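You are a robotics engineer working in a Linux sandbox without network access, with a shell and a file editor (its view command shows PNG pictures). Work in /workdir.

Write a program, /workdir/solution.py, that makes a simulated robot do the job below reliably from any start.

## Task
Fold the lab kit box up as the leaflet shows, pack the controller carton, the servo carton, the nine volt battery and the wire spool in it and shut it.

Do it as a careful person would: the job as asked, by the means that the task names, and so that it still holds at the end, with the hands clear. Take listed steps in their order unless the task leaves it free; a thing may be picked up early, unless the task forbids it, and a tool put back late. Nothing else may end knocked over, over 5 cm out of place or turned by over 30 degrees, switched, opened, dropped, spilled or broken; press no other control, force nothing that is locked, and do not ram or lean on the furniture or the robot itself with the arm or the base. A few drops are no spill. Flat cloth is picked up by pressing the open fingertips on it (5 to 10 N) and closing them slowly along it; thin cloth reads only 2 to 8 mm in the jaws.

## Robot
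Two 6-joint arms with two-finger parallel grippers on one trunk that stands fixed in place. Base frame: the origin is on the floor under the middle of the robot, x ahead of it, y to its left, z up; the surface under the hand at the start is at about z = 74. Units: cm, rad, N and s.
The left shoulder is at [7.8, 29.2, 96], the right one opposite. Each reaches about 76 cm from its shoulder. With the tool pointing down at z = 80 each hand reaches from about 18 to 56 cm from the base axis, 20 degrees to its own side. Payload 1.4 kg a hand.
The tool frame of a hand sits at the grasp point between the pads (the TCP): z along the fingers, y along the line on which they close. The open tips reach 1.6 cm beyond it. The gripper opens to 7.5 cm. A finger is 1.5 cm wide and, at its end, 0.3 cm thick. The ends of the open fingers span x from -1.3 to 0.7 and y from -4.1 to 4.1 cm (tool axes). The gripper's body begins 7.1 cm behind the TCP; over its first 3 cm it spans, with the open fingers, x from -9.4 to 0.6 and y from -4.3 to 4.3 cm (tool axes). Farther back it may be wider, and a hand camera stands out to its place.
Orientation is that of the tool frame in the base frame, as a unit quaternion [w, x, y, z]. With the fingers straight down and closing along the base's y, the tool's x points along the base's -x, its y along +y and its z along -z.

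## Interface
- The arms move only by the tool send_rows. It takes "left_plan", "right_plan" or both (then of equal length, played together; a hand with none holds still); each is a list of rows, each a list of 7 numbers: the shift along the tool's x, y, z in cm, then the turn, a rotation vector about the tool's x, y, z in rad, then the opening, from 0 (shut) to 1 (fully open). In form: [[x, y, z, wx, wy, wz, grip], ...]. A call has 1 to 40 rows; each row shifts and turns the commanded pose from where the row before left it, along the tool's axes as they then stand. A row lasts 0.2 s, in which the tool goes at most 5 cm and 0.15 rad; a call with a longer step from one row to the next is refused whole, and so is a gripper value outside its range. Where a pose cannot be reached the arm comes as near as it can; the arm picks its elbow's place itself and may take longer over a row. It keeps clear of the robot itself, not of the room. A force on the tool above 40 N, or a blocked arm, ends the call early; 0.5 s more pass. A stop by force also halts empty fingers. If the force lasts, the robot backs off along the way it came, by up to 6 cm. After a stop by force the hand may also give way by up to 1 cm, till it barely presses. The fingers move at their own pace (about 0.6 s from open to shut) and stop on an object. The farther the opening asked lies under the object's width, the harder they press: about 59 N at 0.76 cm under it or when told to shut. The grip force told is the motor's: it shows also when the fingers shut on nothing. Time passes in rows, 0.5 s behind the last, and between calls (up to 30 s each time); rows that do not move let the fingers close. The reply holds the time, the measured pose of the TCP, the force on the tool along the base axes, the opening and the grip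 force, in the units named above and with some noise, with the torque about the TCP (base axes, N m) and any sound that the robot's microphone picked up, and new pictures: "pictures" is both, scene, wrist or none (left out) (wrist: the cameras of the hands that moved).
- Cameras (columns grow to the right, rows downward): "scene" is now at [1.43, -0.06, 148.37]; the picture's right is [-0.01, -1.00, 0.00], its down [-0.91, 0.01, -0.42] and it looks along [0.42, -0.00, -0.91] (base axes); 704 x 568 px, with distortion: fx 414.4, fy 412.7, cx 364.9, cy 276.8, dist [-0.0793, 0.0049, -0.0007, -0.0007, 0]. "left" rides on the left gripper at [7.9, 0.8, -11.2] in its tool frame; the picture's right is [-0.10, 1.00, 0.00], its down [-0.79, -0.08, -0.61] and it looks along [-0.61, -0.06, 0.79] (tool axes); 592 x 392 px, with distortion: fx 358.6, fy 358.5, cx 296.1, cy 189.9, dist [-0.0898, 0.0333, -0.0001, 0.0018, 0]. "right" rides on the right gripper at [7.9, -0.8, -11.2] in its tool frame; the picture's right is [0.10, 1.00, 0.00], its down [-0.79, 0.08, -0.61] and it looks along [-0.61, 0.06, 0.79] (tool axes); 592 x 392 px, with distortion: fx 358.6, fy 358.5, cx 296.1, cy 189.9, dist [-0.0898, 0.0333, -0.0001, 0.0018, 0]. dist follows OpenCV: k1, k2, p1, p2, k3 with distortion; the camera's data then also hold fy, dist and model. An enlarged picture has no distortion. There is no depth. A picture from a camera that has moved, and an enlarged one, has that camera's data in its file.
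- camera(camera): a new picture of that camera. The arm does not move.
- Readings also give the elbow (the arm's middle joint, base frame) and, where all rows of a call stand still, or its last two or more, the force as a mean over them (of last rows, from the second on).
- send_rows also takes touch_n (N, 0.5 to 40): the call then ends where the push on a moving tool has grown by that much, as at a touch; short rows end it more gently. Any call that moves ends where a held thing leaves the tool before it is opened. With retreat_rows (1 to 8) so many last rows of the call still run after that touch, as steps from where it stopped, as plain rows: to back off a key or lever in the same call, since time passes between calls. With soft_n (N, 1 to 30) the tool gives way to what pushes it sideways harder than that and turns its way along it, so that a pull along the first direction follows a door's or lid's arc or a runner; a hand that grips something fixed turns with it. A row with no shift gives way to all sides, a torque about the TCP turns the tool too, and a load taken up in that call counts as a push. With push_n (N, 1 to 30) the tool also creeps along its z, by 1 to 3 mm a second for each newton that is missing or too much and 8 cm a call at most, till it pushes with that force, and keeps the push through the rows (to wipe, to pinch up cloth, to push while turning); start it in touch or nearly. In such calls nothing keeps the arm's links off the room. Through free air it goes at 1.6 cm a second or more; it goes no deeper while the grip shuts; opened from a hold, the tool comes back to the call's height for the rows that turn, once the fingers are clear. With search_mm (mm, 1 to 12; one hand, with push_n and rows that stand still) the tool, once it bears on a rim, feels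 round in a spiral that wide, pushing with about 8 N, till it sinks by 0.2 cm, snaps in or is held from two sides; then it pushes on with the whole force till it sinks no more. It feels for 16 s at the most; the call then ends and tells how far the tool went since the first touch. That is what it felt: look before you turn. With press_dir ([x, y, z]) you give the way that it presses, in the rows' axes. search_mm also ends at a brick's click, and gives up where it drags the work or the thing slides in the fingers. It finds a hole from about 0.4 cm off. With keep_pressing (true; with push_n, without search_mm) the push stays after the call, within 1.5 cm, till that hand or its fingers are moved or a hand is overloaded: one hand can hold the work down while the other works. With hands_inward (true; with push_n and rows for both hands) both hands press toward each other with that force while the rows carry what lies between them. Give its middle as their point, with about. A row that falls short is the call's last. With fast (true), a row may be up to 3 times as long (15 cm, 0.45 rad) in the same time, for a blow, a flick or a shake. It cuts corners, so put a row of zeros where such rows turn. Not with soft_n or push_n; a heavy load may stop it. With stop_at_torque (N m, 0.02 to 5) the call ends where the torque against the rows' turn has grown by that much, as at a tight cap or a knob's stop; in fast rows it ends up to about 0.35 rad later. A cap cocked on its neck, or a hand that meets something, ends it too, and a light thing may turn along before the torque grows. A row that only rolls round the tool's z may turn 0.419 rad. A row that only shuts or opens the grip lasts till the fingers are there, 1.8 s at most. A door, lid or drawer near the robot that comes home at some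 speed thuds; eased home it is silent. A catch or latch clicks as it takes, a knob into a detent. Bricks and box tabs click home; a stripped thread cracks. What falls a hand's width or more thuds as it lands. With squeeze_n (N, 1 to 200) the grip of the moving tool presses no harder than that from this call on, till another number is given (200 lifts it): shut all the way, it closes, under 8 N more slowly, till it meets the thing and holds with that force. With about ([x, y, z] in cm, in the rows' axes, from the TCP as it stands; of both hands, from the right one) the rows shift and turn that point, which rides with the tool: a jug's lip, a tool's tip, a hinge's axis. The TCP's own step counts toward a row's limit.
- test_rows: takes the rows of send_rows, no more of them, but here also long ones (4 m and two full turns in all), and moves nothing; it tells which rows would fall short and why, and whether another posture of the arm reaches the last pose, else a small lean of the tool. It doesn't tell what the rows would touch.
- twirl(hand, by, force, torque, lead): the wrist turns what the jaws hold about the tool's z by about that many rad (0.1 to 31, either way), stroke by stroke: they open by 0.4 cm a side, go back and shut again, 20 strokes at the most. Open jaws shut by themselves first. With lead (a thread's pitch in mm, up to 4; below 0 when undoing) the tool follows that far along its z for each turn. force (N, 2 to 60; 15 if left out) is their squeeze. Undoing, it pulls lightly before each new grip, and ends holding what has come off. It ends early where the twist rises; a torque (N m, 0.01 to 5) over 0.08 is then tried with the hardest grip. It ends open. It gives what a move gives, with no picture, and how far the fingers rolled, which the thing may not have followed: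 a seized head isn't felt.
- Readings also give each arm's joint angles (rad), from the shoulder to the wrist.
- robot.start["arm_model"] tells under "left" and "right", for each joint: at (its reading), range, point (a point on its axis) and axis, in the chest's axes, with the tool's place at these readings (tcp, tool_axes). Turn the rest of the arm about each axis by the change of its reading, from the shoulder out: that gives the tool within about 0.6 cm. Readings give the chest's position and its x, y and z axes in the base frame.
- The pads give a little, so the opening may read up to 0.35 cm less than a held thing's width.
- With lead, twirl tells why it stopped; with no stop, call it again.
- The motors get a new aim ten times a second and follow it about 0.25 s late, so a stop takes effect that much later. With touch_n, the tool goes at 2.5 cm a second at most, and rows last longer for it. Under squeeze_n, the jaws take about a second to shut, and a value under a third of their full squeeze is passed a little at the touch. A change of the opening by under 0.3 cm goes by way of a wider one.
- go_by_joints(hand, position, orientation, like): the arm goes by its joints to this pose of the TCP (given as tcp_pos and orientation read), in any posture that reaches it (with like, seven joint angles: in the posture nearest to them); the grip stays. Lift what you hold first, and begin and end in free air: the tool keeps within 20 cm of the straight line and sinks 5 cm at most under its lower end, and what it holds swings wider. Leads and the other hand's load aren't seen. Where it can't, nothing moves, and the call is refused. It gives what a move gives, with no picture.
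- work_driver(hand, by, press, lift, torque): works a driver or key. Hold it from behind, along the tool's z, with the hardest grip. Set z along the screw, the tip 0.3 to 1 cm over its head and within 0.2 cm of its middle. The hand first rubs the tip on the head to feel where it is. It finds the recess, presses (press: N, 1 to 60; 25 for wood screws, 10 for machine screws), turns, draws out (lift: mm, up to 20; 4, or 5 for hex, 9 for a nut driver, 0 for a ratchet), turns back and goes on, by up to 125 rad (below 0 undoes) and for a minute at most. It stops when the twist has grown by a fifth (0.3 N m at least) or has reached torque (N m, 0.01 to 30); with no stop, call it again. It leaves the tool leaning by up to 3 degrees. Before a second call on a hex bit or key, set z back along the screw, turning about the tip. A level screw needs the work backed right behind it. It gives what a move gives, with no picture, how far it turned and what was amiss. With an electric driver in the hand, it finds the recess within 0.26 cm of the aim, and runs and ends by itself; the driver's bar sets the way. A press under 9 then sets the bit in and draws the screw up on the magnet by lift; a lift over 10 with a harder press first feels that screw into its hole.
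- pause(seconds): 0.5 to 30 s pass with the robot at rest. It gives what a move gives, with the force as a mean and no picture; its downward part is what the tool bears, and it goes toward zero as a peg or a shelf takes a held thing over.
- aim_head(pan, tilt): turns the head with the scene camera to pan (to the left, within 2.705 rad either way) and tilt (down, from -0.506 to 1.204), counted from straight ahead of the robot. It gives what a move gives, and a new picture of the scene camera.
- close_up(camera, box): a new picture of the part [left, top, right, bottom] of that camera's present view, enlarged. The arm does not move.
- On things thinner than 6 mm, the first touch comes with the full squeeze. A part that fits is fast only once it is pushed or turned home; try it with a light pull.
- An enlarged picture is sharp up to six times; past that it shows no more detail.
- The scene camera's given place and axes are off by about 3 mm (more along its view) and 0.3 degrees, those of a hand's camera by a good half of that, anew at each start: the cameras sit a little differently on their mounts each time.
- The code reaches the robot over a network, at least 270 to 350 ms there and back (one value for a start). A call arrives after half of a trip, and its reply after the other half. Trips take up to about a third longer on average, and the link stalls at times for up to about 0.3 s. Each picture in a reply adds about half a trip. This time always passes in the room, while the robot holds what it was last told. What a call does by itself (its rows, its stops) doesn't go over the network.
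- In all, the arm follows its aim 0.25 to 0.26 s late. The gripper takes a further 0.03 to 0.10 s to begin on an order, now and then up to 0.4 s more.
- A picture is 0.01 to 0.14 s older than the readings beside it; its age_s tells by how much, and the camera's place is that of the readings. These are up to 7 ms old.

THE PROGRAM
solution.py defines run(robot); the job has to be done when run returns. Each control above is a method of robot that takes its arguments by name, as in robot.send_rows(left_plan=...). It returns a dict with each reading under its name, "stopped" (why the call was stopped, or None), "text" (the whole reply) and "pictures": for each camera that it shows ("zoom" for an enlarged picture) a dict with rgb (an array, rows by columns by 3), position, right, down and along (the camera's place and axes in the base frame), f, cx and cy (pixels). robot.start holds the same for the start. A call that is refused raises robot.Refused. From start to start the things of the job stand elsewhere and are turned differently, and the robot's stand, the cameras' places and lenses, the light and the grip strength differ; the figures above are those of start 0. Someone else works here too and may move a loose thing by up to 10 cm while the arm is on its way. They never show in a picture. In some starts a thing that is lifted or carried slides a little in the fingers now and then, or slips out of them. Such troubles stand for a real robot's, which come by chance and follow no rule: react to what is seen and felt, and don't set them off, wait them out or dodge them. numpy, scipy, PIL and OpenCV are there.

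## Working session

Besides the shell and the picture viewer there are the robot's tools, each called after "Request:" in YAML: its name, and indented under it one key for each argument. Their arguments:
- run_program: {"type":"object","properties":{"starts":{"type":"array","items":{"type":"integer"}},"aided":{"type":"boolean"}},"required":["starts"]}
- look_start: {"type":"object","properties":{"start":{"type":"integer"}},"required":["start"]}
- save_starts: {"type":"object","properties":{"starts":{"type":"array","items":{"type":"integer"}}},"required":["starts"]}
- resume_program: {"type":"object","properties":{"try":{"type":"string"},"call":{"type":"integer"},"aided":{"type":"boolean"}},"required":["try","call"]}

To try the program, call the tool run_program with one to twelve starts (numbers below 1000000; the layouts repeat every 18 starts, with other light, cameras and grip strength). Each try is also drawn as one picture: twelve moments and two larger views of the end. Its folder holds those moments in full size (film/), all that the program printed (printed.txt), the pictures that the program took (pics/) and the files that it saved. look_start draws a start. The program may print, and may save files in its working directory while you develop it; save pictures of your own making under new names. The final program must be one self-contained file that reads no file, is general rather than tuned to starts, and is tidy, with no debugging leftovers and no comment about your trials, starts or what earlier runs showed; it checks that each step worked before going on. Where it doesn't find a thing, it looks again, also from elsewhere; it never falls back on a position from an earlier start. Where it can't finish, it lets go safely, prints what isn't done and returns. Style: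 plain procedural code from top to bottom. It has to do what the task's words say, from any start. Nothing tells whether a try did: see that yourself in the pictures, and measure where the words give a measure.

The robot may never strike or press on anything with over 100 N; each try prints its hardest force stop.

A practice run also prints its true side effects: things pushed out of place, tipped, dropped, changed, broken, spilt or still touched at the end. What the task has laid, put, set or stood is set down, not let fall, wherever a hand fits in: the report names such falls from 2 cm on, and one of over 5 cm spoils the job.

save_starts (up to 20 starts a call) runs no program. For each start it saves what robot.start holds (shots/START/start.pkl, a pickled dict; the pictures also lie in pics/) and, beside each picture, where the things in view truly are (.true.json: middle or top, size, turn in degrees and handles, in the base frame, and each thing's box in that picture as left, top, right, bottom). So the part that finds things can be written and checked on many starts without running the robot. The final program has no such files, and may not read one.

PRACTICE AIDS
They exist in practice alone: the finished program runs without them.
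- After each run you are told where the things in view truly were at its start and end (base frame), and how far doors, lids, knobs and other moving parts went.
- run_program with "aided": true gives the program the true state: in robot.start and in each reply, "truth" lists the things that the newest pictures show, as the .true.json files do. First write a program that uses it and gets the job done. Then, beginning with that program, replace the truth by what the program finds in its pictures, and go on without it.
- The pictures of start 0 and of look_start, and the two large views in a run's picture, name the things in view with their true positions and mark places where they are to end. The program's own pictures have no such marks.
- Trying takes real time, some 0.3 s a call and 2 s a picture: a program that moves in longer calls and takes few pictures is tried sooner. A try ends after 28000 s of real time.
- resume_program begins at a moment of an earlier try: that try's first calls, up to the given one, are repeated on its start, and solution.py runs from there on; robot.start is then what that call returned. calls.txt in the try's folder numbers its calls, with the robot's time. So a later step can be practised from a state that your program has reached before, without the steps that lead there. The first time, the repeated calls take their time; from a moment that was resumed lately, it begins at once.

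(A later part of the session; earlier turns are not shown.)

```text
truly, at the end (base frame, cm): lab kit box middle [26.3, 37.2, 95.5], turned -179.0 degrees; controller carton middle [31.0, 39.7, 75.0], turned -30.0 degrees; lab kit box inside top [26.3, 37.0, 95.7], turned -179.0 degrees; servo carton middle [41.4, 36.5, 75.0], turned -99.0 degrees; nine volt battery middle [30.7, -40.2, 74.8], turned 96.0 degrees; wire spool middle [42.9, -41.1, 75.0], turned -22.0 degrees; lab kit box front wall middle [26.1, 44.8, 98.3], turned to 90.5 degrees (shut 90.0, open 0.0); lab kit box inner wall middle [26.1, 44.2, 98.7], turned to 120.2 degrees (shut 90.0, open 0.0); lab kit box wall top middle [26.0, 44.4, 101.1], turned to 59.3 degrees (shut 90.0, open 0.0); lab kit box right front ear middle [19.5, 44.4, 97.9], turned to 89.9 degrees (shut 90.0, open 0.0); lab kit box left front ear middle [32.8, 44.5, 98.5], turned to 89.9 degrees (shut 90.0, open 0.0); lab kit box right side middle [16.7, 37.0, 97.8], turned to 91.7 degrees (shut 90.0, open 0.0); lab kit box left side middle [35.8, 37.3, 98.6], turned to 91.7 degrees (shut 90.0, open 0.0); lab kit box right back ear middle [19.7, 29.6, 97.6], turned to 87.6 degrees (shut 90.0, open 0.0); lab kit box left back ear middle [33.0, 29.8, 98.2], turned to 88.2 degrees (shut 90.0, open 0.0); lab kit box back wall middle [26.5, 26.9, 95.3], turned to -1.3 degrees (shut 90.0, open 0.0)
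truly, parts that move: lab kit box left side turns from 90 (shut) to 0 (open) degrees: 0 at the start, 0 to 160.3 on the way, 91.7 at the end; lab kit box left front ear turns from 90 (shut) to 0 (open) degrees: -0 at the start, -76.2 to 141.7 on the way, 89.9 at the end; lab kit box left back ear turns from 90 (shut) to 0 (open) degrees: 0 at the start, -76.1 to 156.5 on the way, 88.2 at the end; lab kit box right front ear turns from 90 (shut) to 0 (open) degrees: -0 at the start, -76.2 to 141.8 on the way, 89.9 at the end; lab kit box front wall turns from 90 (shut) to 0 (open) degrees: -0 at the start, -0.1 to 91 on the way, 90.5 at the end; lab kit box wall top turns from 90 (shut) to 0 (open) degrees: -0 at the start, -7.1 to 97.1 on the way, 59.3 at the end; lab kit box right side turns from 90 (shut) to 0 (open) degrees: 0 at the start, 0 to 160.3 on the way, 91.7 at the end; lab kit box inner wall turns from 90 (shut) to 0 (open) degrees: -0 at the start, -0 to 144.4 on the way, 120.2 at the end
the wire spool was not gripped
the front wall did not stay rolled in
the front wall did not stay rolled in
the tabs did not go home
the tabs did not go home
the tabs did not go home
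the tabs did not go home
Not done: seat the tabs, lift the lid off the table, fold up the left wing, fold up the right wing, fold up the flap, place the box for packing, pack the controller carton, pack the servo carton, pack the nine volt battery, pack the wire spool, shut the lid

start 15: the program ran to its end; ended at 1122 s after 377 calls; force stops 0; side effects: kit box front is still touched; kit box inner is still touched; picture: runs/066_start15/film.png
truly, at the start (base frame, cm): lab kit box middle [40.0, 3.8, 74.1], turned -166.0 degrees; controller carton middle [37.6, 43.0, 75.0], turned -162.0 degrees; lab kit box inside top [40.0, 3.6, 74.3], turned -166.0 degrees; servo carton middle [32.6, 29.4, 75.0], turned -101.0 degrees; nine volt battery middle [21.4, -7.1, 74.8], turned 169.0 degrees; wire spool middle [25.4, -23.9, 75.0], turned 53.0 degrees; lab kit box inner wall middle [36.0, 19.6, 74.1], turned to -0.0 degrees (shut 90.0, open 0.0); lab kit box right side middle [28.0, 0.8, 74.1], turned to 0.0 degrees (shut 90.0, open 0.0); lab kit box wall top middle [36.7, 16.7, 74.1], turned to -0.0 degrees (shut 90.0, open 0.0); lab kit box right back ear middle [30.5, -9.1, 74.1], turned to 0.0 degrees (shut 90.0, open 0.0); lab kit box front wall middle [37.5, 13.8, 74.1], turned to -0.0 degrees (shut 90.0, open 0.0); lab kit box right front ear middle [25.5, 10.8, 74.1], turned to -0.0 degrees (shut 90.0, open 0.0); lab kit box back wall middle [42.4, -6.2, 74.1], turned to -0.0 degrees (shut 90.0, open 0.0); lab kit box left front ear middle [49.4, 16.7, 74.1], turned to -0.0 degrees (shut 90.0, open 0.0); lab kit box right lid wing middle [34.0, -18.8, 74.1], turned to 0.0 degrees (shut 90.0, open 0.0); lab kit box lid middle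 [44.8, -15.7, 74.1], turned to 0.0 degrees (shut 90.0, open 0.0)
truly, at the end (base frame, cm): lab kit box middle [26.4, 36.4, 95.8], turned 178.0 degrees; controller carton middle [37.6, 43.0, 75.0], turned -162.0 degrees; lab kit box inside top [26.4, 36.3, 96.0], turned 178.0 degrees; servo carton middle [27.8, 39.7, 75.0], turned -100.0 degrees; nine volt battery middle [42.9, -40.7, 74.8], turned 169.0 degrees; wire spool middle [31.2, -41.0, 75.0], turned 53.0 degrees; lab kit box front wall middle [26.3, 44.1, 98.3], turned to 90.4 degrees (shut 90.0, open 0.0); lab kit box inner wall middle [26.2, 43.5, 98.7], turned to 119.3 degrees (shut 90.0, open 0.0); lab kit box wall top middle [25.8, 43.9, 101.1], turned to 60.3 degrees (shut 90.0, open 0.0); lab kit box left front ear middle [32.8, 43.6, 99.3], turned to 89.9 degrees (shut 90.0, open 0.0); lab kit box right side middle [16.6, 36.8, 97.0], turned to 91.6 degrees (shut 90.0, open 0.0); lab kit box left side middle [35.5, 36.2, 100.0], turned to 91.6 degrees (shut 90.0, open 0.0); lab kit box right back ear middle [19.2, 29.2, 97.5], turned to 87.5 degrees (shut 90.0, open 0.0); lab kit box left back ear middle [32.4, 28.9, 99.6], turned to 88.3 degrees (shut 90.0, open 0.0); lab kit box back wall middle [26.1, 26.1, 96.0], turned to -0.1 degrees (shut 90.0, open 0.0); lab kit box lid middle [25.8, 16.3, 96.2], turned to -0.2 degrees (shut 90.0, open 0.0)
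truly, parts that move: lab kit box inner wall turns from 90 (shut) to 0 (open) degrees: -0 at the start, -0 to 138.9 on the way, 119.3 at the end; lab kit box right side turns from 90 (shut) to 0 (open) degrees: 0 at the start, 0 to 160.3 on the way, 91.6 at the end; lab kit box wall top turns from 90 (shut) to 0 (open) degrees: -0 at the start, -4 to 96.9 on the way, 60.3 at the end; lab kit box right back ear turns from 90 (shut) to 0 (open) degrees: 0 at the start, -76.1 to 157.4 on the way, 87.5 at the end; lab kit box front wall turns from 90 (shut) to 0 (open) degrees: -0 at the start, -0.1 to 91 on the way, 90.4 at the end; lab kit box right front ear turns from 90 (shut) to 0 (open) degrees: -0 at the start, -76.1 to 141.8 on the way, 89.9 at the end; lab kit box back wall turns from 90 (shut) to 0 (open) degrees: -0 at the start, -11.2 to 14.1 on the way, -0.1 at the end; lab kit box left front ear turns from 90 (shut) to 0 (open) degrees: -0 at the start, -75.5 to 142 on the way, 89.9 at the end
the blank was not brought to its place
the left side did not stay up
the left side did not stay up
the right side did not stay up
the front wall did not stay rolled in
the front wall did not stay rolled in
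the tabs did not go home
the tabs did not go home
the tabs did not go home
the tabs did not go home
Not done: seat the tabs, lift the lid off the table, fold up the left wing, fold up the right wing, fold up the flap, place the box for packing, pack the controller carton, pack the servo carton, pack the nine volt battery, pack the wire spool, shut the lid

start 17: the program ran to its end; ended at 895 s after 292 calls; force stops 0; side effects: none; picture: runs/066_start17/film.png
truly, at the start (base frame, cm): lab kit box middle [42.3, 5.2, 74.1], turned -85.0 degrees; controller carton middle [34.1, 37.4, 75.0], turned 147.0 degrees; lab kit box inside top [42.5, 5.3, 74.3], turned -85.0 degrees; servo carton middle [45.9, 29.2, 75.0], turned 92.0 degrees; nine volt battery middle [34.3, -15.4, 74.8], turned 24.0 degrees; wire spool middle [43.7, -24.8, 75.0], turned -83.0 degrees; lab kit box right front ear middle [33.2, -7.9, 74.1], turned to -0.0 degrees (shut 90.0, open 0.0); lab kit box right side middle [43.4, -7.0, 74.1], turned to 0.0 degrees (shut 90.0, open 0.0); lab kit box front wall middle [32.0, 4.3, 74.1], turned to -0.0 degrees (shut 90.0, open 0.0); lab kit box wall top middle [29.0, 4.0, 74.1], turned to -0.0 degrees (shut 90.0, open 0.0); lab kit box inner wall middle [26.1, 3.8, 74.1], turned to -0.0 degrees (shut 90.0, open 0.0); lab kit box right back ear middle [53.6, -6.1, 74.1], turned to 0.0 degrees (shut 90.0, open 0.0); lab kit box left front ear middle [31.0, 16.6, 74.1], turned to -0.0 degrees (shut 90.0, open 0.0); lab kit box back wall middle [52.6, 6.2, 74.1], turned to -0.0 degrees (shut 90.0, open 0.0); lab kit box left side middle [41.2, 17.5, 74.1], turned to 0.0 degrees (shut 90.0, open 0.0); lab kit box right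 lid wing middle [63.7, -4.1, 74.1], turned to 0.0 degrees (shut 90.0, open 0.0)
truly, at the end (base frame, cm): lab kit box middle [31.1, 38.4, 76.6], turned 89.0 degrees; controller carton middle [34.1, 37.4, 75.0], turned 147.0 degrees; lab kit box inside top [30.9, 38.4, 76.7], turned 89.0 degrees; servo carton middle [43.1, 46.3, 75.0], turned 92.0 degrees; nine volt battery middle [42.9, -40.7, 74.8], turned 23.0 degrees; wire spool middle [31.0, -41.0, 75.0], turned -83.0 degrees; lab kit box right side middle [30.6, 48.0, 79.1], turned to 91.8 degrees (shut 90.0, open 0.0); lab kit box inner wall middle [40.1, 38.3, 84.5], turned to 80.7 degrees (shut 90.0, open 0.0); lab kit box right front ear middle [37.7, 45.0, 80.9], turned to 88.1 degrees (shut 90.0, open 0.0); lab kit box right back ear middle [23.4, 45.2, 77.1], turned to 87.6 degrees (shut 90.0, open 0.0); lab kit box wall top middle [42.2, 38.2, 82.8], turned to 19.9 degrees (shut 90.0, open 0.0); lab kit box front wall middle [40.3, 38.3, 80.5], turned to 33.1 degrees (shut 90.0, open 0.0); lab kit box left front ear middle [37.6, 31.6, 81.1], turned to 85.2 degrees (shut 90.0, open 0.0); lab kit box left back ear middle [23.1, 31.9, 77.2], turned to 87.9 degrees (shut 90.0, open 0.0); lab kit box left side middle [30.3, 28.8, 79.1], turned to 89.7 degrees (shut 90.0, open 0.0); lab kit box back wall middle [21.1, 38.6, 74.4], turned to 10.0 degrees (shut 90.0, open 0.0)
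truly, parts that move: lab kit box right front ear turns from 90 (shut) to 0 (open) degrees: -0 at the start, -76 to 141 on the way, 88.1 at the end; lab kit box right side turns from 90 (shut) to 0 (open) degrees: 0 at the start, 0 to 160.3 on the way, 91.8 at the end; lab kit box front wall turns from 90 (shut) to 0 (open) degrees: -0 at the start, -0.1 to 91 on the way, 33.1 at the end; lab kit box wall top turns from 90 (shut) to 0 (open) degrees: -0 at the start, -2.6 to 96.6 on the way, 19.9 at the end; lab kit box inner wall turns from 90 (shut) to 0 (open) degrees: -0 at the start, -0 to 139.3 on the way, 80.7 at the end; lab kit box right back ear turns from 90 (shut) to 0 (open) degrees: 0 at the start, -76 to 157.2 on the way, 87.6 at the end; lab kit box left front ear turns from 90 (shut) to 0 (open) degrees: -0 at the start, -75.8 to 141.7 on the way, 85.2 at the end; lab kit box back wall turns from 90 (shut) to 0 (open) degrees: -0 at the start, -0.8 to 22.2 on the way, 10 at the end
the left side did not stay up
the left side did not stay up
the front wall did not stay rolled in
the front wall did not stay rolled in
the front wall did not stay rolled in
the box has moved
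Not done: roll in the front wall, seat the tabs, lift the lid off the table, fold up the left wing, fold up the right wing, fold up the flap, place the box for packing, pack the controller carton, pack the servo carton, pack the nine volt battery, pack the wire spool, shut the lid
```

View /workdir/runs/066_start1/film.png

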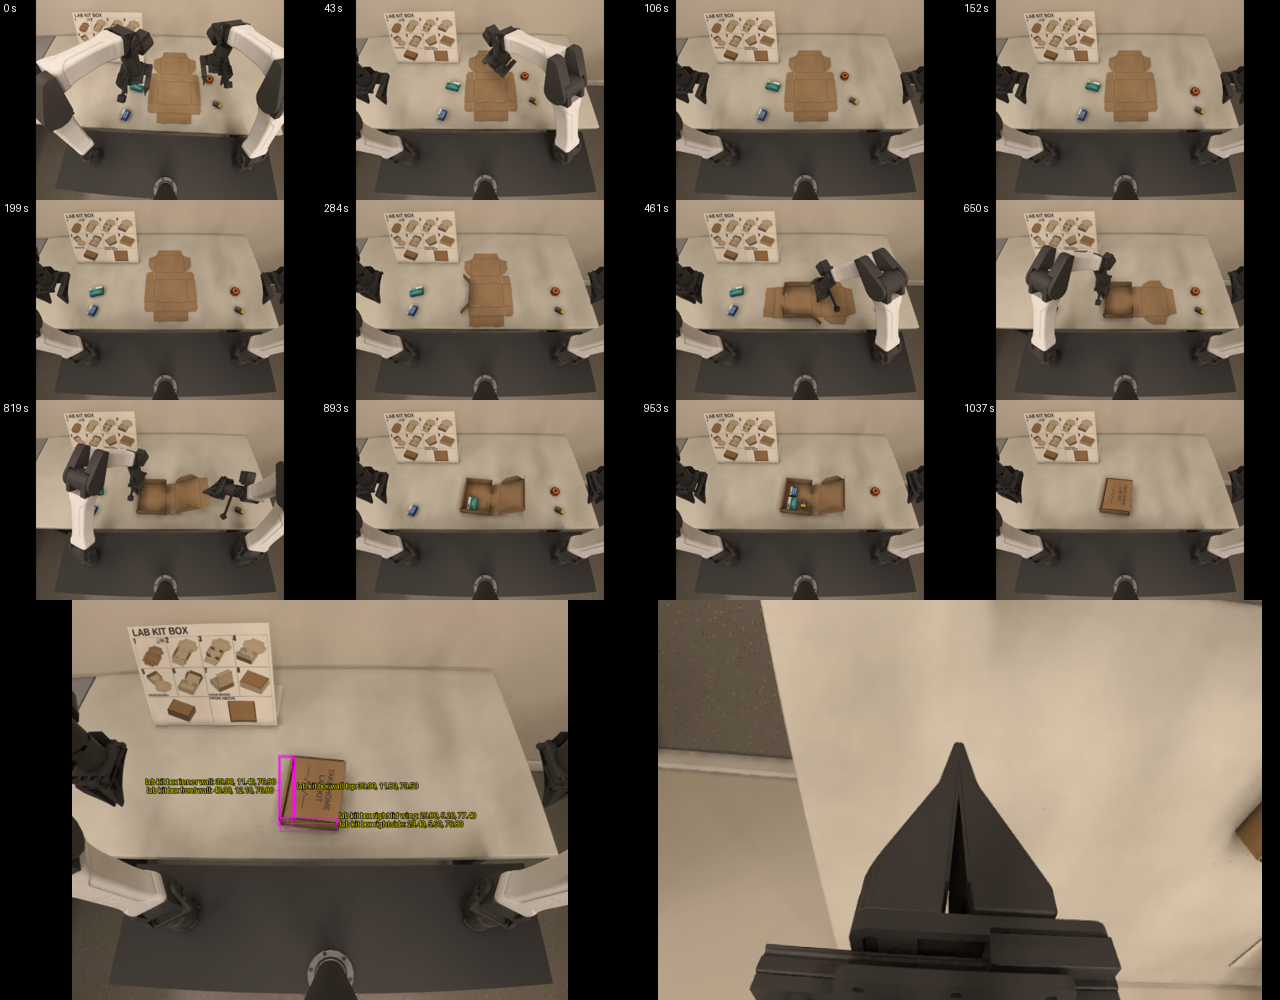

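```bash
cd /workdir; cat dev/p6.py
```

```text
# ---------------------------------------------------------------- the ears

def swing_ear(hand, side, end, flip, start, stop, wait):
    """Pinch an ear from above and take it round its crease from one angle to another."""
    s, e = -SIDE[side], 1 if end == "back" else -1

    def on_ear(angle, grip, above=0, step=1, swing=False):
        M = turn(V, s) @ turn(UP, s * e * angle)
        return on_box((9.65 * s, 7.31 * e, above) + M @ (0, 4 * e, 4), M @ upright(90 * e * flip),
                      grip=grip, step=step, swing=swing)

    move({hand: [on_ear(start, 0.5, 4, 4, True), on_ear(start, 0.5, step=1.5)]
          + [on_ear(start, grip) for grip in (0.25, 0.25, 0)]}, hold=3)
    pinched = finger_gap(hand) > 0.1
    release = min(88, stop - 20) if pinched else start
    if pinched:
        move({hand: [on_ear(angle, 0) for angle in np.linspace(start, stop, int((stop - start) / 14) + 2)[1:]]}, hold=wait)
        pinched = finger_gap(hand) > 0.1
        move({hand: [on_ear(angle, 0) for angle in np.linspace(stop, release, 6)[1:]]})
        box[f"{side} {end} ear"] = 85 if stop > 100 else 20
    move({hand: [on_ear(release, 0.35)] * 3 + [on_ear(release, 0.35, 4, 2)]})
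    if not pinched:
        raise Setback(f"the {side} {end} ear was not held")


def fold_ears(end):
    """Fold in both ears of one end, while the other hand holds the far end down."""
    names = [f"{side} {end} ear" for side in SIDE]
    drag_to(FOR_FRONT)
    hand, e, far = ("right", 1, 158) if end == "back" else ("left", -1, 142)
    hold_down(OTHER[hand], on_box((0, -10.7 * e, CARD), lean((0.3, -e, 0), 22) @ upright(-20 * e)), 19)
    for side, name in zip(SIDE, names):
        if box[name] < 70:
            if side == "right" and box[name] < 5:
                swing_ear(hand, side, end, 1, box[name], 55, 8)
            swing_ear(hand, side, end, SIDE[side], box[name], far, 15)
            look()
    rest(hand)
    let_up(OTHER[hand])
    look(*names)
    if min(box[name] for name in names) < 50:
        raise Setback(f"a {end} ear did not stay in")


# ---------------------------------------------------------------- the front wall

def over_front(v, z, tilt, force=(0, 0), grip=0, step=0.6):
    """The inner finger's tip in the box's middle plane, with the hand leaning to the front."""
    R = upright(0)
    return on_box((0, v, z), lean(-V, tilt) @ R, (0, 3.75 * grip * np.sign(R[1, 1]), 1.6), (0, *force), grip=grip, step=step)


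def rolling(angle, tilt, force, radius=4.4, span=None):
    """One finger is on the inner wall, turned so far over the rim; the other is behind the front wall."""
    c, s, _ = heading(angle)
    v = -7.65 + 0.67 * angle / 180 + radius * s + 0.15 * c
    span = span or (v + 7.9) / heading(tilt)[0]
    return over_front(v, 5.45 + radius * c + 0.15 * s, tilt, force, min(0.85, span / 7.5))


def pry_front(spot):
    panel, L = flat_panel(-7.65 * V, -V, upright(0)), 11.15
    move({"left": [beside(panel, L + 1.1, 7, 5, step=4, grip=0.9, swing=True), beside(panel, L + 1.1, 1, 5, step=2, grip=0.9),
                   beside(panel, L + 1.1, 0, 5, 0, -3, 0.35, 0.9), beside(panel, L, 0, 5, 4.5, -3, 0.4, 0.9),
                   beside(panel, L, 0, 5, 6.5, -3, 0.5, 0.9)]})
    lift = ((2, 5, 6.5, 0.6, 0.3), (10, 5, 6.5, 1.8, 0.35), (22, 7, 6.5, 2.5, 0.4), (35, 10, 6.5, 2.5, 0.4), (48, 14, 5.9, 2.3, 0.4))
    move({"left": [under(panel, angle, L, *push, 0.9) for angle, *push in lift],
          "right": [varied(spot, force=box_frame(box)[:3, :3] @ (0, -2.6, -22))]}, hold=10)
    move({"left": [under(panel, 33, L, 14, step=1, grip=0.9), under(panel, 30, L + 1.5, 18, step=1, grip=0.9),
                   beside(panel, L + 1.5, 8, 25, step=2, grip=0.9)], "right": [pressing(spot, 12)]})


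def raise_front(spot):
    """Stand the flat front up, and start bending its top in over the ears."""
    for _ in range(4):
        if box["front"] > 10:
            break
        pry_front(spot)
        rest("left")
        box["front"] = 17
        look("front")
    else:
        raise Setback("the front wall did not lift")
    panel, L = flat_panel(-7.65 * V, -V, upright(0)), 11.15
    lift = ((12, 1.25, 45, 0, 0, 1.2), (30, 1.55, 45, 0, 2, 0.7), (47, 1.75, 45, 0, 2.5, 0.7),
            (65, 2.3, 35, 0, 2.5, 0.7), (80, 2.85, 35, 0, 2.5, 0.7))
    move({"left": [beside(panel, L + 2.5, 8, 25, step=4, swing=True), beside(panel, L + 2.5, 1.5, 45, step=2)]
          + [under(panel, angle, L - short, *push) for angle, short, *push in lift], "right": [pressing(spot, 12)]})
    move({"left": [over_front(-9, 7.9, 35, (2, 0), grip) for grip in np.arange(0, 0.81, 0.1)]})
    move({"left": [rolling(0, 35, (2, 0), 3.6, 6), rolling(10, 35, (4, -0.5), 4.1, 6), rolling(45, 35, (4.5, -4), span=6),
                   rolling(70, 30, (2.5, -5), span=6), rolling(90, 25, (1, -5.5))]})


def catch_front(spot):
    """Stand the front up when its top is curled in already."""
    panel = flat_panel(-7.65 * V, -V, upright(0))
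    move({"left": [beside(panel, 7, 10, 45, step=4, grip=1, swing=True), beside(panel, 7, 1.8, 45, step=1.5, grip=1),
                   beside(panel, 3.2, 2, 45, 2, 1, 0.7, 1), beside(panel, 1.5, 2.8, 38, 4, 1, 0.6, 1),
                   beside(panel, 0.2, 3, 30, 5, 0, 0.6, 0.9), rolling(90, 25, (3, -3))], "right": [pressing(spot, 12)]})


def roll_front():
    """Raise the front wall, and roll its rim and inner wall over the ears."""
    drag_to(FOR_FRONT)
    spot = on_box((0, 3, CARD), lean((0.3, 1, 0), 28) @ upright(10))
    hold_down("right", spot, 20)
    (catch_front if box["rim"] else raise_front)(spot)
    box.update(front=50, rim=50, inner=55)
    move({"left": [rolling(100, 20, (1, -5.5)), rolling(110, 15, (1, -5.5)), rolling(120, 10, (1.5, -5.5)), rolling(130, 5, (2, -5))]})
    finish_roll()
    rest("left")
    let_up("right")
    look("front")
    if box["front"] < 75:
        raise Setback("the front wall did not stay rolled in")
    box.update({name: 90 for name in PANELS if name.endswith(("side", "front ear", "front"))}, rim=88, inner=92)


def seat_tabs():
    """Press on the rim till both tabs have clicked into their slots."""
    for u in (0, 5, -5):
        rim = on_box((u, -7.2, 5.6), upright(55), grip=0)
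        move({"left": [raised(rim, 4, step=4.5, swing=True), raised(rim, 0.7), pressing(rim, 4, step=0.4), pressing(rim, 15)]}, hold=3)
        move({"left": [rim, raised(rim, 4)]})
        if link.clicks >= 2:
            break
    rest()
    look("front")
    if link.clicks == 0 or box["front"] < 80:
        raise Setback("the tabs did not go home")
    box["front"] = 90


# ---------------------------------------------------------------- the lid's wings and flap

def on_lid(back, lid, p):
    """Where a point of the flat lid is when the back wall and the lid are raised so far."""
    return (0, 7.65, CARD / 2) + turn(U, back) @ ((0, 5.32, 0) + turn(U, lid) @ np.subtract(p, (0, 12.97, 0)))


def front_pinch(down=0, **how):
    return on_box((0, -7.3, 3.5), upright(0), force=(0, 0, -down), **how)


def take_front():
    """Have the left hand hold the box by its front wall."""
    if np.linalg.norm(arms["left"].last.p - front_pinch().p) > 2 or finger_gap("left") < 0.5:
        move({"left": [raised(front_pinch(), 6, grip=0.4, step=4, swing=True)]})
        check_box_unmoved()
        move({"left": [front_pinch(step=1.2), front_pinch(grip=0)]}, hold=4)
        if not 0.5 < finger_gap("left") < 1.5:
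            raise Setback("the front wall was not gripped")
    move({"left": [front_pinch(10)]})


def bring(goal):
    take_front()
    move({"left": [front_pinch()]})
    slide("left", front_pinch(), way_to(goal))
    move({"left": [front_pinch(10)]})
    look("back", "lid")


def clear_of_lid():
    move({"right": [on_box((2, 36, 24), upright(0), step=4, swing=True)]})
    rest("right")


def lift_lid():
    """Bend the back wall up a little, so that the wings and the flap can be pinched off the table."""
    bring(FOR_FRONT)
    panel, L = flat_panel(12.97 * V, V, upright(0)), 18.95

    def on_flap(back, lid, grip, tilt=None, pull=0, lift=0, out=29.2, step=1.2):
        R = lean(V, 90 - back - lid if tilt is None else tilt) @ panel.R
        return on_box(on_lid(back, lid, (0, out, -CARD / 2)), R, (0, 3.75 * grip * np.sign(panel.R[1, 1]), 1.6),
                      turn(U, back + 0.75 * lid) @ (0, pull, lift), grip=grip, step=step)

    move({"right": [beside(panel, L + 1.1, 9, 5, step=4, grip=0.45, swing=True), beside(panel, L + 1.1, 1, 5, step=2, grip=0.45),
                    beside(panel, L + 1.1, 0, 5, 0, -3, 0.35, 0.45), beside(panel, L, 0, 5, 4.5, -3, 0.4, 0.45),
                    beside(panel, L, 0, 5, 6, -3, 0.5, 0.45)], "left": [varied(front_pinch(14), force=box_frame(box)[:3, :3] @ (0, 2, -14))]})
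    lift = ((1, L, 4, 7, 0.3, 0.3), (8, L, 0, 7, 0.6, 0.5), (18, L + 0.1, -7, 7, 1, 0.7), (33, L + 0.3, -18, 7, 1.5, 0.7))
    move({"right": [under(panel, *push, 0.45) for push in lift]}, hold=20)
    lower = ((22, L + 0.2, -10, 4, 0.5, 1.2), (13, L + 0.1, -3, 1, 0, 1.2), (12, L + 2, 0, 0, 0, 1))
    move({"right": [under(panel, *push, 0.45) for push in lower]
          + [beside(panel, L + 5, 6, 15, step=2, grip=0.45), beside(panel, L + 4, 1, 50, step=2, grip=0.45)]})
    move({"right": [beside(panel, L - 0.5, 0.6, 50, step=0.8, grip=0.45), on_flap(4, 5, 0.45, 52, lift=0.3), on_flap(9, 14, 0.45, 54, lift=0.7)]
          + [on_flap(14, 22, grip, lift=1) for grip in (0.45, 0.35, 0.25, 0.15, 0.05, 0)],
          "left": [on_box((0, -7.3, 3.5), turn(U, -5) @ upright(0), force=(0, -2, -14))]}, hold=3)
    if finger_gap("right") < 0.1:
        raise Setback("the lid's flap was not pinched")
    move({"right": [on_flap(back, lid, 0, None, pull, lift) for back, lid, pull, lift in (
        (20, 20, 5, 1.2), (34, 17, 7, 1), (50, 15, 7, 0.9), (66, 14, 6, 0.9))]}, hold=22)
    move({"right": [on_flap(52, 13, 0, None, 2, 0.4), on_flap(39, 12, 0)] + [on_flap(38, 11, 0.3)] * 3
          + [on_flap(38, 11, 0.3, out=34, step=2)], "left": [front_pinch(10)]})
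    clear_of_lid()
    box.update(back=24, lid=8)
    look("back", "lid")
    if box["back"] + box["lid"] < 20:
        raise Setback("the lid did not stay raised")


def fold_wing(side):
    bring(FOR_WING[side])
    s, back, lid = -SIDE[side], box["back"], box["lid"]
    start, pitch = (0, 10) if side == "left" else (32, 0)

    def on_wing(angle, grip, away=0, radius=2.9, step=1, swing=False):
        c, n, _ = heading(angle)
        M = turn(U, back + lid)
        out = M @ (s * c, 0, n)
        return on_box(on_lid(back, lid, (9.19 * s, 22.8 + away, 0)) + radius * out,
                      tool_axes(M @ -V, -out) @ turn(V, pitch), grip=grip, step=step, swing=swing)

    wide, radius = 0.6 + start / 100, 3.2 - start / 50
    move({"right": [on_box((0, 36, 24), upright(0), step=4.5, swing=True), on_wing(start, wide, 5.5, radius, 4, True),
                    on_wing(start, wide, 0, radius, 1.5)] + [on_wing(start, grip) for grip in (0.5, 0.3, 0.2, 0)]}, hold=3)
    move({"right": [on_wing(angle, 0) for angle in np.linspace(start, 157, int((157 - start) / 14) + 2)[1:]]}, hold=25)
    pinched = finger_gap("right") > 0.1
    move({"right": [on_wing(angle, 0) for angle in np.linspace(157, 92, 6)[1:]] + [on_wing(92, 0.35)] * 3
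          + [on_wing(92, 0.35, 5.5, step=2)]})
    clear_of_lid()
    box[side + " wing"] = 88
    look("back", "lid", side + " wing")
    if not pinched or box[side + " wing"] < 60:
        raise Setback(f"the {side} wing did not stay up")


def fold_flap():
    bring(FOR_FLAP)
    back, lid = box["back"], box["lid"]

    def on_flap(back, lid, angle, grip, away=0, step=1.2, swing=False):
        out = turn(U, back + lid + angle) @ V
        return on_box(on_lid(back, lid, (0.5, 27.29, 0)) + (1.5 + away) * out, tool_axes(-out, U) @ turn(V, -28),
                      grip=grip, step=step, swing=swing)

    move({"right": [on_box((3, 36, 24), upright(0), step=4.5, swing=True), on_flap(back, lid, 0, 0.7, 5, 4, True)]
          + [on_flap(back, lid, 0, grip) for grip in (0.7, 0.3, 0.3, 0)]}, hold=3)
    move({"right": [on_flap(*angles, 0) for angles in ((back, lid, 25), (36, 10, 55), (28, 8, 85), (21, 6, 107), (17, 5, 124))]}, hold=25)
    pinched = finger_gap("right") > 0.1
    move({"right": [on_flap(*angles, 0) for angles in ((22, 7, 106), (27, 8, 88), (31, 9, 73))]
          + [on_flap(31, 9, 73, 0.4)] * 3 + [on_flap(31, 9, 73, 0.4, 5, 2)]})
    clear_of_lid()
    box["flap"] = 72
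    look("back", "lid", "flap")
    if not pinched or box["flap"] < 50:
        raise Setback("the flap did not stay up")


def bring_for_shutting():
    bring(FOR_SHUTTING)
    move({"left": [front_pinch()] + [front_pinch(grip=0.4)] * 3 + [raised(front_pinch(), 7)]})
    rest()
    look("back", "lid")


# ---------------------------------------------------------------- packing and shutting

def is_packed(name):
    """Whether the thing lies on the box's floor, clear of where the wings and the flap come down."""
    u, v, _ = moved(np.linalg.inv(box_frame(box)), np.r_[things[name][:2], TABLE])
    return abs(u) < 7.5 and -5.5 < v < 6.5


def pack(name):
    locate(name)
    if is_packed(name):
        return
    if best_grip(name, True)[0] is None:
        set_aside(name)
    look()
    hand, grip = pick(name, True)
    berth = on_box((*THINGS[name].berth, 0.6), upright(0))
    over_lid = [on_box((2, 17, 18), lean((0.6, 1, 0), 18) @ upright(0), step=3, swing=True)] * (hand == "right")
    path = [raised(grip, 18 if over_lid else 8, step=2.5), *over_lid, raised(berth, 8, step=3, swing=True)]
    carry(hand, path, berth, (THINGS[name].size[1] + 0.9) / 7.5)
    if over_lid:
        move({hand: over_lid})
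    locate(name)
    look()
    if not is_packed(name):
        raise Setback(f"the {name} is not in the box")


def shut_lid():
    """Swing the lid over with the right hand, while the left guides the flap in behind the front wall."""
    R = upright(0)
    back, lid = box["back"], box["lid"]

    def behind_lid(back, lid, out, tilt, push=0, off=0, step=1.2, swing=False):
        return on_box(on_lid(back, lid, (1.5, 12.97 + out, -0.3 - off)), lean(V, tilt) @ R,
                      force=turn(U, back + lid) @ (0, 0, push), grip=0, step=step, swing=swing)

    def at_rim(v, z, tilt=55, force=(0, 0), step=2, swing=False):
        return on_box((-1.5, v, z), lean(-V, tilt) @ R, (0, 0.75 * np.sign(R[1, 1]), 1.6), (0, *force),
                      grip=0.2, step=step, swing=swing)

    move({"left": [at_rim(-7.4, 9, step=4, swing=True)]})
    check_box_unmoved()
    move({"left": [at_rim(-7.4, 6.6), at_rim(-7.4, 5.6, 55, (0, -3), 0.35), at_rim(-7.4, 5.6, 55, (0, -10)), at_rim(-7.4, 5.6, 55, (2, -12))]})
    move({"right": [behind_lid(back, lid, 22, 20, step=3, swing=True), behind_lid(back, lid, 18, 58, 0, 2.5, 2.5),
                    behind_lid(back, lid, 13, 60, 0, 0.9, 1.5)]})
    move({"right": [behind_lid(40, 8, 12.5, 58, 1), behind_lid(60, 10, 12, 58, 1.2), behind_lid(88, 12, 11, 58, 1.4)]})
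    move({"right": [behind_lid(90, 24, 10.5, 55, 2.5), behind_lid(90, 40, 10, 53, 3.3), behind_lid(90, 61, 9.5, 52, 3.3, step=0.8)]}, hold=3)
    move({"left": [at_rim(-7.3, 5.8), at_rim(-6.7, 6.1, 40, step=0.4), at_rim(-6.55, 5.5, 25, (1, 0), 0.4),
                   at_rim(-6.55, 4.9, 12, (2, 0), 0.4)]}, hold=3)
    move({"right": [behind_lid(90, 69, 9.5, 50, 4, step=0.4), behind_lid(90, 77, 9.5, 48, 4.5, step=0.4)],
          "left": [at_rim(-6.55, 4.9, 15, (2, 0)), at_rim(-6.5, 5.1, 27, (2, 0))]}, hold=3)
    move({"left": [at_rim(-7.2, 6.3, 35, step=0.5), at_rim(-9.5, 8.5, 40, step=1)]})
    rest("left")
    move({"right": [behind_lid(90, 90, 10, 35, 7, step=0.3)]}, hold=3)
    move({"right": [behind_lid(90, 90, 10, 30, 15)]}, hold=10)
    move({"right": [behind_lid(90, 90, 10, 30), behind_lid(90, 90, 7, 30, 0, 9)]})
    rest()
    link.reply = link.robot.pause(seconds=5)
    box.update(back=89, lid=90, flap=88)
    look("lid", "back")
    if box["back"] + box["lid"] < 170:
        raise Setback("the lid did not stay shut")


# ---------------------------------------------------------------- the whole job

def recover():
    """Set down what is held, let go of the box, clear the hands and find the box again."""
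    for hand in SIDE:
        take_stock(hand)
    if link.held:
        hand, link.held = link.held[0], None
        if finger_gap(hand) > 1.5:
            w = arms[hand].last
            move({hand: [varied(w, p=np.r_[w.p[:2], TABLE + 2], step=1)]}, tries=0, touch_n=8)
    for hand in ("right", "left"):
        w = arms[hand].last
        if np.linalg.norm(w.p - resting(hand).p) > 4:
            opening = min(1, finger_gap(hand) / 7.5 + 0.25)
            move({hand: [varied(w, grip=opening)] * 3 + [backed(w, 5), raised(backed(w, 5), max(0, TABLE + 18 - w.p[2]))]}, squeeze_n=200)
        anchor(hand)
    link.scene = shoot("scene")
    box.update(find_box(link.scene, box) or {})
    look(*link.folds)


def run(robot):
    link.robot, link.reply = robot, robot.start
    box.update({name: 0 for name in PANELS}, x=40, y=0, z=TABLE, yaw=0, pitch=0, roll=0)
    mounts["scene"] = np.zeros(6)
    for hand in SIDE:
        arms[hand] = SimpleNamespace(grip=1)
        set_calibration(hand, np.zeros(17))
        take_stock(hand)
    for hand in SIDE:
        anchor(hand)

    ears = [name for name in PANELS if name.endswith("ear")]
    lid = ["back", "lid"]
    steps = [("find the blank", calibrate, (), []),
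             ("clear the table", clear_table, (), []),
             *[(f"raise the {side} side", raise_side, [side], [f"{side} {part}" for part in ("side", "front ear", "back ear")])
               for side in SIDE],
             ("fold in the front ears", fold_ears, ["front"], ears),
             ("fold in the back ears", fold_ears, ["back"], ears),
             ("roll in the front wall", roll_front, (), ["front"]),
             ("seat the tabs", seat_tabs, (), ["front"]),
             ("lift the lid off the table", lift_lid, (), lid),
             ("fold up the left wing", fold_wing, ["left"], lid + ["left wing"]),
             ("fold up the right wing", fold_wing, ["right"], lid + ["right wing"]),
             ("fold up the flap", fold_flap, (), lid + ["flap"]),
             ("place the box for packing", bring_for_shutting, (), lid),
             *[("pack the " + name, pack, [name], lid) for name in THINGS],
             ("shut the lid", shut_lid, (), lid)]
    for number, (_, step, arguments, link.folds) in enumerate(steps):
        for attempt in range(5):
            try:
                if attempt:
                    recover()
                if attempt < 4:
                    step(*arguments)
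                    break
            except (Setback, robot.Refused) as trouble:
                print(trouble)
        else:
            print("Not done:", ", ".join(what for what, *_ in steps[number:]))
            return
    print("The box is folded, packed and shut.")
```

```bash
cd /workdir; cat dev/hook.py | head -120; for s in 1; do awk '/STEP 7/,/STEP 9/' runs/066_start$s/log.txt | cut -c1-190; done
```

```text
# ---- dev hook
import sys,pickle,time,copy,base64
np.set_printoptions(precision=1,suppress=True,linewidth=200)
H=SimpleNamespace(n=0,T={},ang={},shown={},pose=None,k=0,step=0,t=0,live=True,fresh=set())
OVERRIDE=False
STATE=None
LOGF=open('log.txt','w')
def log(*a): print('%3d %4.0f'%(H.n,H.t),*a,file=LOGF,flush=True)
NAMES={'back wall':'back','front wall':'front','wall top':'rim','inner wall':'inner','left lid wing':'left wing','right lid wing':'right wing','lid flap':'flap'}
def short(n): return ''.join(w[0] for w in n.split()) if ' ' in n else n
def take_truth(r):
    if r.get('truth'): H.fresh=set()
    for t in r.get('truth') or []:
        n=t['name'].replace('lab kit box ','');n=NAMES.get(n,n);H.T[n]=t;H.fresh.add(n)
        if 'now' in t: H.ang[n]=t['now']
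        if n=='lab kit box': H.pose=np.array([*t['centre'][:2],t['yaw']]);H.tilt=t['tilt'];H.z=t['centre'][2]
def changes():
    out=[]
    for n,a in H.ang.items():
        if abs(a-H.shown.get(n,0))>=FINE: out.append(('%s=%.0f' if FINE>1 else '%s=%.1f')%(short(n),a));H.shown[n]=a
    if H.pose is not None:
        p=np.r_[H.pose,H.tilt]
        if np.abs((p-H.shown.get('pose',0))/(.3,.3,1.5,1.5)).max()>1: out.append('box'+str(p));H.shown['pose']=p
    return ' '.join(out)
def caller(skip=()):
    f=sys._getframe(2);out=[]
    while f and len(out)<2:
        n=f.f_code.co_name
        if n not in('move','call','run','look','step_','locate','<genexpr>','<listcomp>','__init__','check_box_unmoved','rest','seen_by_hand'): out.append('%s:%d'%(n,f.f_lineno))
        f=f.f_back
    return out[0] if out else ''
class Proxy:
    def __init__(s,r): s.r=r;s.start=r.start;s.Refused=r.Refused;take_truth(r.start)
    def __getattr__(s,name):
        def call(**k):
            H.n+=1
            try: r=getattr(s.r,name)(**k)
            except s.Refused as e: log('REFUSED',name,caller(),str(e)[:300]);raise
            take_truth(r);H.t=r.get('time_s',H.t)
            if name in('send_rows','go_by_joints'):
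                notes=[l for l in r['text'].split('\n') if l and not re.match(r'(left|right)_|time_s|chest|head pan|truth|Truth|\[|\{',l)]
                notes=' / '.join(l for l in notes if 'joints allow' not in l and 'stops so far' not in l)
                if r.get('stopped') or re.search('heard|short|reach|stop|left the',notes): log('   NOTE',caller(),notes[:260])
            return r
        return call
move0=move
def move(paths,hold=0,tries=5,**o):
    move0(paths,hold,tries,**o)
    if sys._getframe(1).f_code.co_name=='move': return
    T=box_frame(box)[:3,:3]
    if H.step>2: pickle.dump(dict(snapshot(False),held=link.held),open('mv_%03d.pkl'%H.n,'wb'))
    log(caller() if sys._getframe(1).f_code.co_name!='rest' else 'rest',*['%s%s g%.2f'%(h[0],miss(h)@T,finger_gap(h))+(' N%.0f'%link.reply[h+'_grip_force'])*(FINE<1) for h in paths if sys._getframe(1).f_code.co_name!='rest'],'|',changes())
def keep(kind,view,**d):
    H.k+=1;v=copy.copy(view);v.rgb=cv2.imencode('.jpg',view.rgb[...,::-1],[1,95])[1]
    pickle.dump(dict(view=vars(v),reply={k:x for k,x in link.reply.items() if k not in('pictures','text','truth')},box=dict(box),ang=dict(H.ang),fresh=set(H.fresh),pose=H.pose,T=dict(H.T),things=dict(things),**d),open('%s_%03d.pkl'%(kind,H.n),'wb'))
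fit_box0=fit_box
def fit_box(view,guess,free,scanned=(),*a,**k):
    t=time.process_time();model,misfit,f=fit_box0(view,guess,free,scanned,*a,**k)
    if 'z' in free: return model,misfit,f
    keep('look',view,guess=dict(guess),free=free,scanned=scanned,model=dict(model),misfit=misfit,who=caller())
    s='';bad=misfit>.08
    if H.pose is not None:
        e=wrap(np.array([model[k] for k in POSE])-H.pose);s='err %s '%e;bad|=np.abs(e/(1,1,3)).max()>1
        for n in free[3:]:
            s+='%s %.0f/%.0f%s '%(short(n),model[n],H.ang.get(n,np.nan),'?'*(n not in H.fresh));bad|=n in H.fresh and abs(model[n]-H.ang[n])>20
        if bad and OVERRIDE and H.step>1:
            model.update(zip(POSE,H.pose));model.update({n:H.ang[n] for n in free[3:] if n in H.fresh})
    else: s=str(np.array([model[k] for k in free]))
    log('LOOK'+' BAD'*bool(bad),'misfit %.3f'%misfit,s,'cpu %.1f'%(time.process_time()-t),'|',changes())
    return model,(0 if OVERRIDE and H.pose is not None else misfit),f
fit_thing0=fit_thing
def fit_thing(view,name,near,*a,**k):
    p=fit_thing0(view,name,near,*a,**k);t=H.T.get(name);keep('thing',view,name=name,near=near,found=p)
    log('THING',short(name),view.camera,None if p is None else p,'err',None if p is None or t is None else np.r_[p[:2]-t['centre'][:2],wrap(2*(p[2]-t['yaw']))/2*('spool' not in name)],'' if t is None else 'z %.1f tilt %s'%(t['centre'][2],t['tilt']))
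    return p
def _init(s,*a): Exception.__init__(s,*a);log('SETBACK',caller(),*a)
Setback.__init__=_init
def snapshot(full=True):
    sc=link.scene and dict(vars(link.scene),rgb=cv2.imencode('.jpg',link.scene.rgb[...,::-1]*np.uint8(full),[1,60])[1])
    return dict(box=box,things=things,mounts=mounts,scene=sc,clicks=link.clicks,step=H.step,n=H.n,arms={h:dict(vars(a),last=vars(a.last)) for h,a in arms.items()})
def restore(s):
    box.update(s['box']);things.update(s['things']);mounts.update(s['mounts']);link.clicks=s['clicks'];H.n=s['n']
    link.scene=SimpleNamespace(**dict(s['scene'],rgb=cv2.imdecode(s['scene']['rgb'],1)[...,::-1]))
    for h,a in s['arms'].items(): arms[h]=SimpleNamespace(**dict(a,last=SimpleNamespace(**a['last'])))
STOP=None
EXP=None
FINE=2
def wrapstep(name):
    f=globals()[name]
    def step_(*a):
        if sys._getframe(1).f_code.co_name!='run': return f(*a)
        if name!='recover' and H.__dict__.get('cur')!=(name,a):
            H.cur=(name,a);H.step+=1
            if STATE and H.step<STATE['step']: return
            if STATE and H.step==STATE['step']: restore(STATE);H.live=True
            if STOP and H.step>STOP: raise StopIteration
            pickle.dump(snapshot(),open('ck_%02d.pkl'%H.step,'wb'))
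        log('STEP',H.step,name,*a)
        return f(*a)
    globals()[name]=step_
for _n in 'calibrate clear_table raise_side fold_ears roll_front seat_tabs lift_lid fold_wing fold_flap bring_for_shutting pack shut_lid recover'.split(): wrapstep(_n)
anchor0=anchor
def anchor(h):
    if H.live: anchor0(h)
run0=run
def run(robot):
    H.live=not STATE
    if EXP:
        link.robot,link.reply=Proxy(robot),robot.start;restore(STATE);H.step=STATE['step'];H.live=True;EXP();return
    try: run0(Proxy(robot))
    except StopIteration: pass
    log('END',{short(n):round(a) for n,a in H.ang.items()})
172  547 STEP 7 roll_front
173  553 hold_down:973 r[ 0.1 -0.3  0.2] g0.01 | 
174  553 LOOK misfit 0.012 err [ 0.2  0.1 -0.4]  cpu 0.6 | 
175  558 hold_down:975 r[ 1.   0.4 -0.4] g0.01 | 
176  562 pry_front:1199 l[-0.1  0.5 -0. ] g6.81 | 
177  571 pry_front:1203 l[-0.1  1.  -0.2] g6.77 r[ 1.   0.2 -0.3] g0.01 | rs=86 front=38 ls=87 rim=13 inner=12
178  573 pry_front:1205 l[ 0.  -0.1 -0.2] g6.72 r[ 0.7  0.1 -0.1] g0.01 | front=16 rim=1 inner=1
179  575 rest | 
180  575 LOOK misfit 0.016 err [ 0.2  0.1 -0.6] front 13/16  cpu 1.4 | 
181  585 raise_front:1223 l[0.1 0.6 0.4] g0.01 r[ 0.7  0.1 -0.1] g0.01 | rfe=88 rs=84 lfe=88 front=78 ls=85 rim=7 inner=6
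182  588 raise_front:1225 l[-0.1  0.4  0.1] g5.99 | front=83 rim=4
183  592 raise_front:1226 l[ 0.2 -0.7 -0.1] g5.46 | rfe=98 lfe=98 front=91 rim=68 inner=25
184  595 roll_front:1245 l[ 0.2  0.3 -0.1] g4.03 | rfe=90 rs=90 lfe=90 front=88 ls=90 rim=97 inner=36
185  596    NOTE finish_roll:1640 stopped in row 2 (left hand): the held thing left the tool; the commanded pose is now the measured one
186  598 finish_roll:1640 l[0.2 0.3 0.5] g2.92 N2 | front=88.7 rbe=88.0 rim=97.1 inner=51.3
187  600 finish_roll:1641 l[0.1 0.5 1.1] g1.74 N19 | front=89.2 rim=83.7 inner=81.4
188  601 finish_roll:1642 l[0.1 0.3 0.8] g1.24 N28 | front=90.0 rim=70.5 inner=103.2
189  603 finish_roll:1644 l[0.1 0.1 0.7] g0.86 N47 | rs=89.1 ls=88.6 rim=74.5 inner=105.8
190  606 finish_roll:1645 l[ 0.1 -0.   0.6] g0.86 N47 | 
191  608 finish_roll:1647 l[ 0.1 -0.   0.6] g0.90 N22 | inner=105.5
192  610 finish_roll:1647 l[ 0.1 -0.   0.6] g0.92 N12 | front=89.7 rim=77.9 inner=102.4
193  612    NOTE finish_roll:1647 heard: click, click
193  612 finish_roll:1647 l[ 0.  -0.1  0.1] g0.92 N6 | rim=81.0 inner=99.3
194  613 finish_roll:1648 l[0.  0.  0.2] g0.92 N6 | 
195  615 finish_roll:1649 l[-0.  -0.   0.2] g2.64 N0 | inner=98.4
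196  617 finish_roll:1650 l[ 0.2 -0.2 -0.1] g2.64 N0 | 
197  620 rest | 
198  622 let_up:980 r[-0.   0.1 -0.4] g0.01 | 
199  626 rest | 
200  626 LOOK misfit 0.015 err [ 0.3  0.  -0.8] front 89/90  cpu 2.4 | 
200  626 STEP 8 seat_tabs
201  633 seat_tabs:1259 l[ 0.1  0.1 -0.2] g0.00 | rim=85 inner=94
202  636 seat_tabs:1260 l[-0.1  0.3 -0. ] g0.00 | 
203  638 rest | 
204  638 LOOK misfit 0.005 err [ 0.2  0.1 -0.5] front 90/90  cpu 2.8 | 
204  638 STEP 9 lift_lid
```

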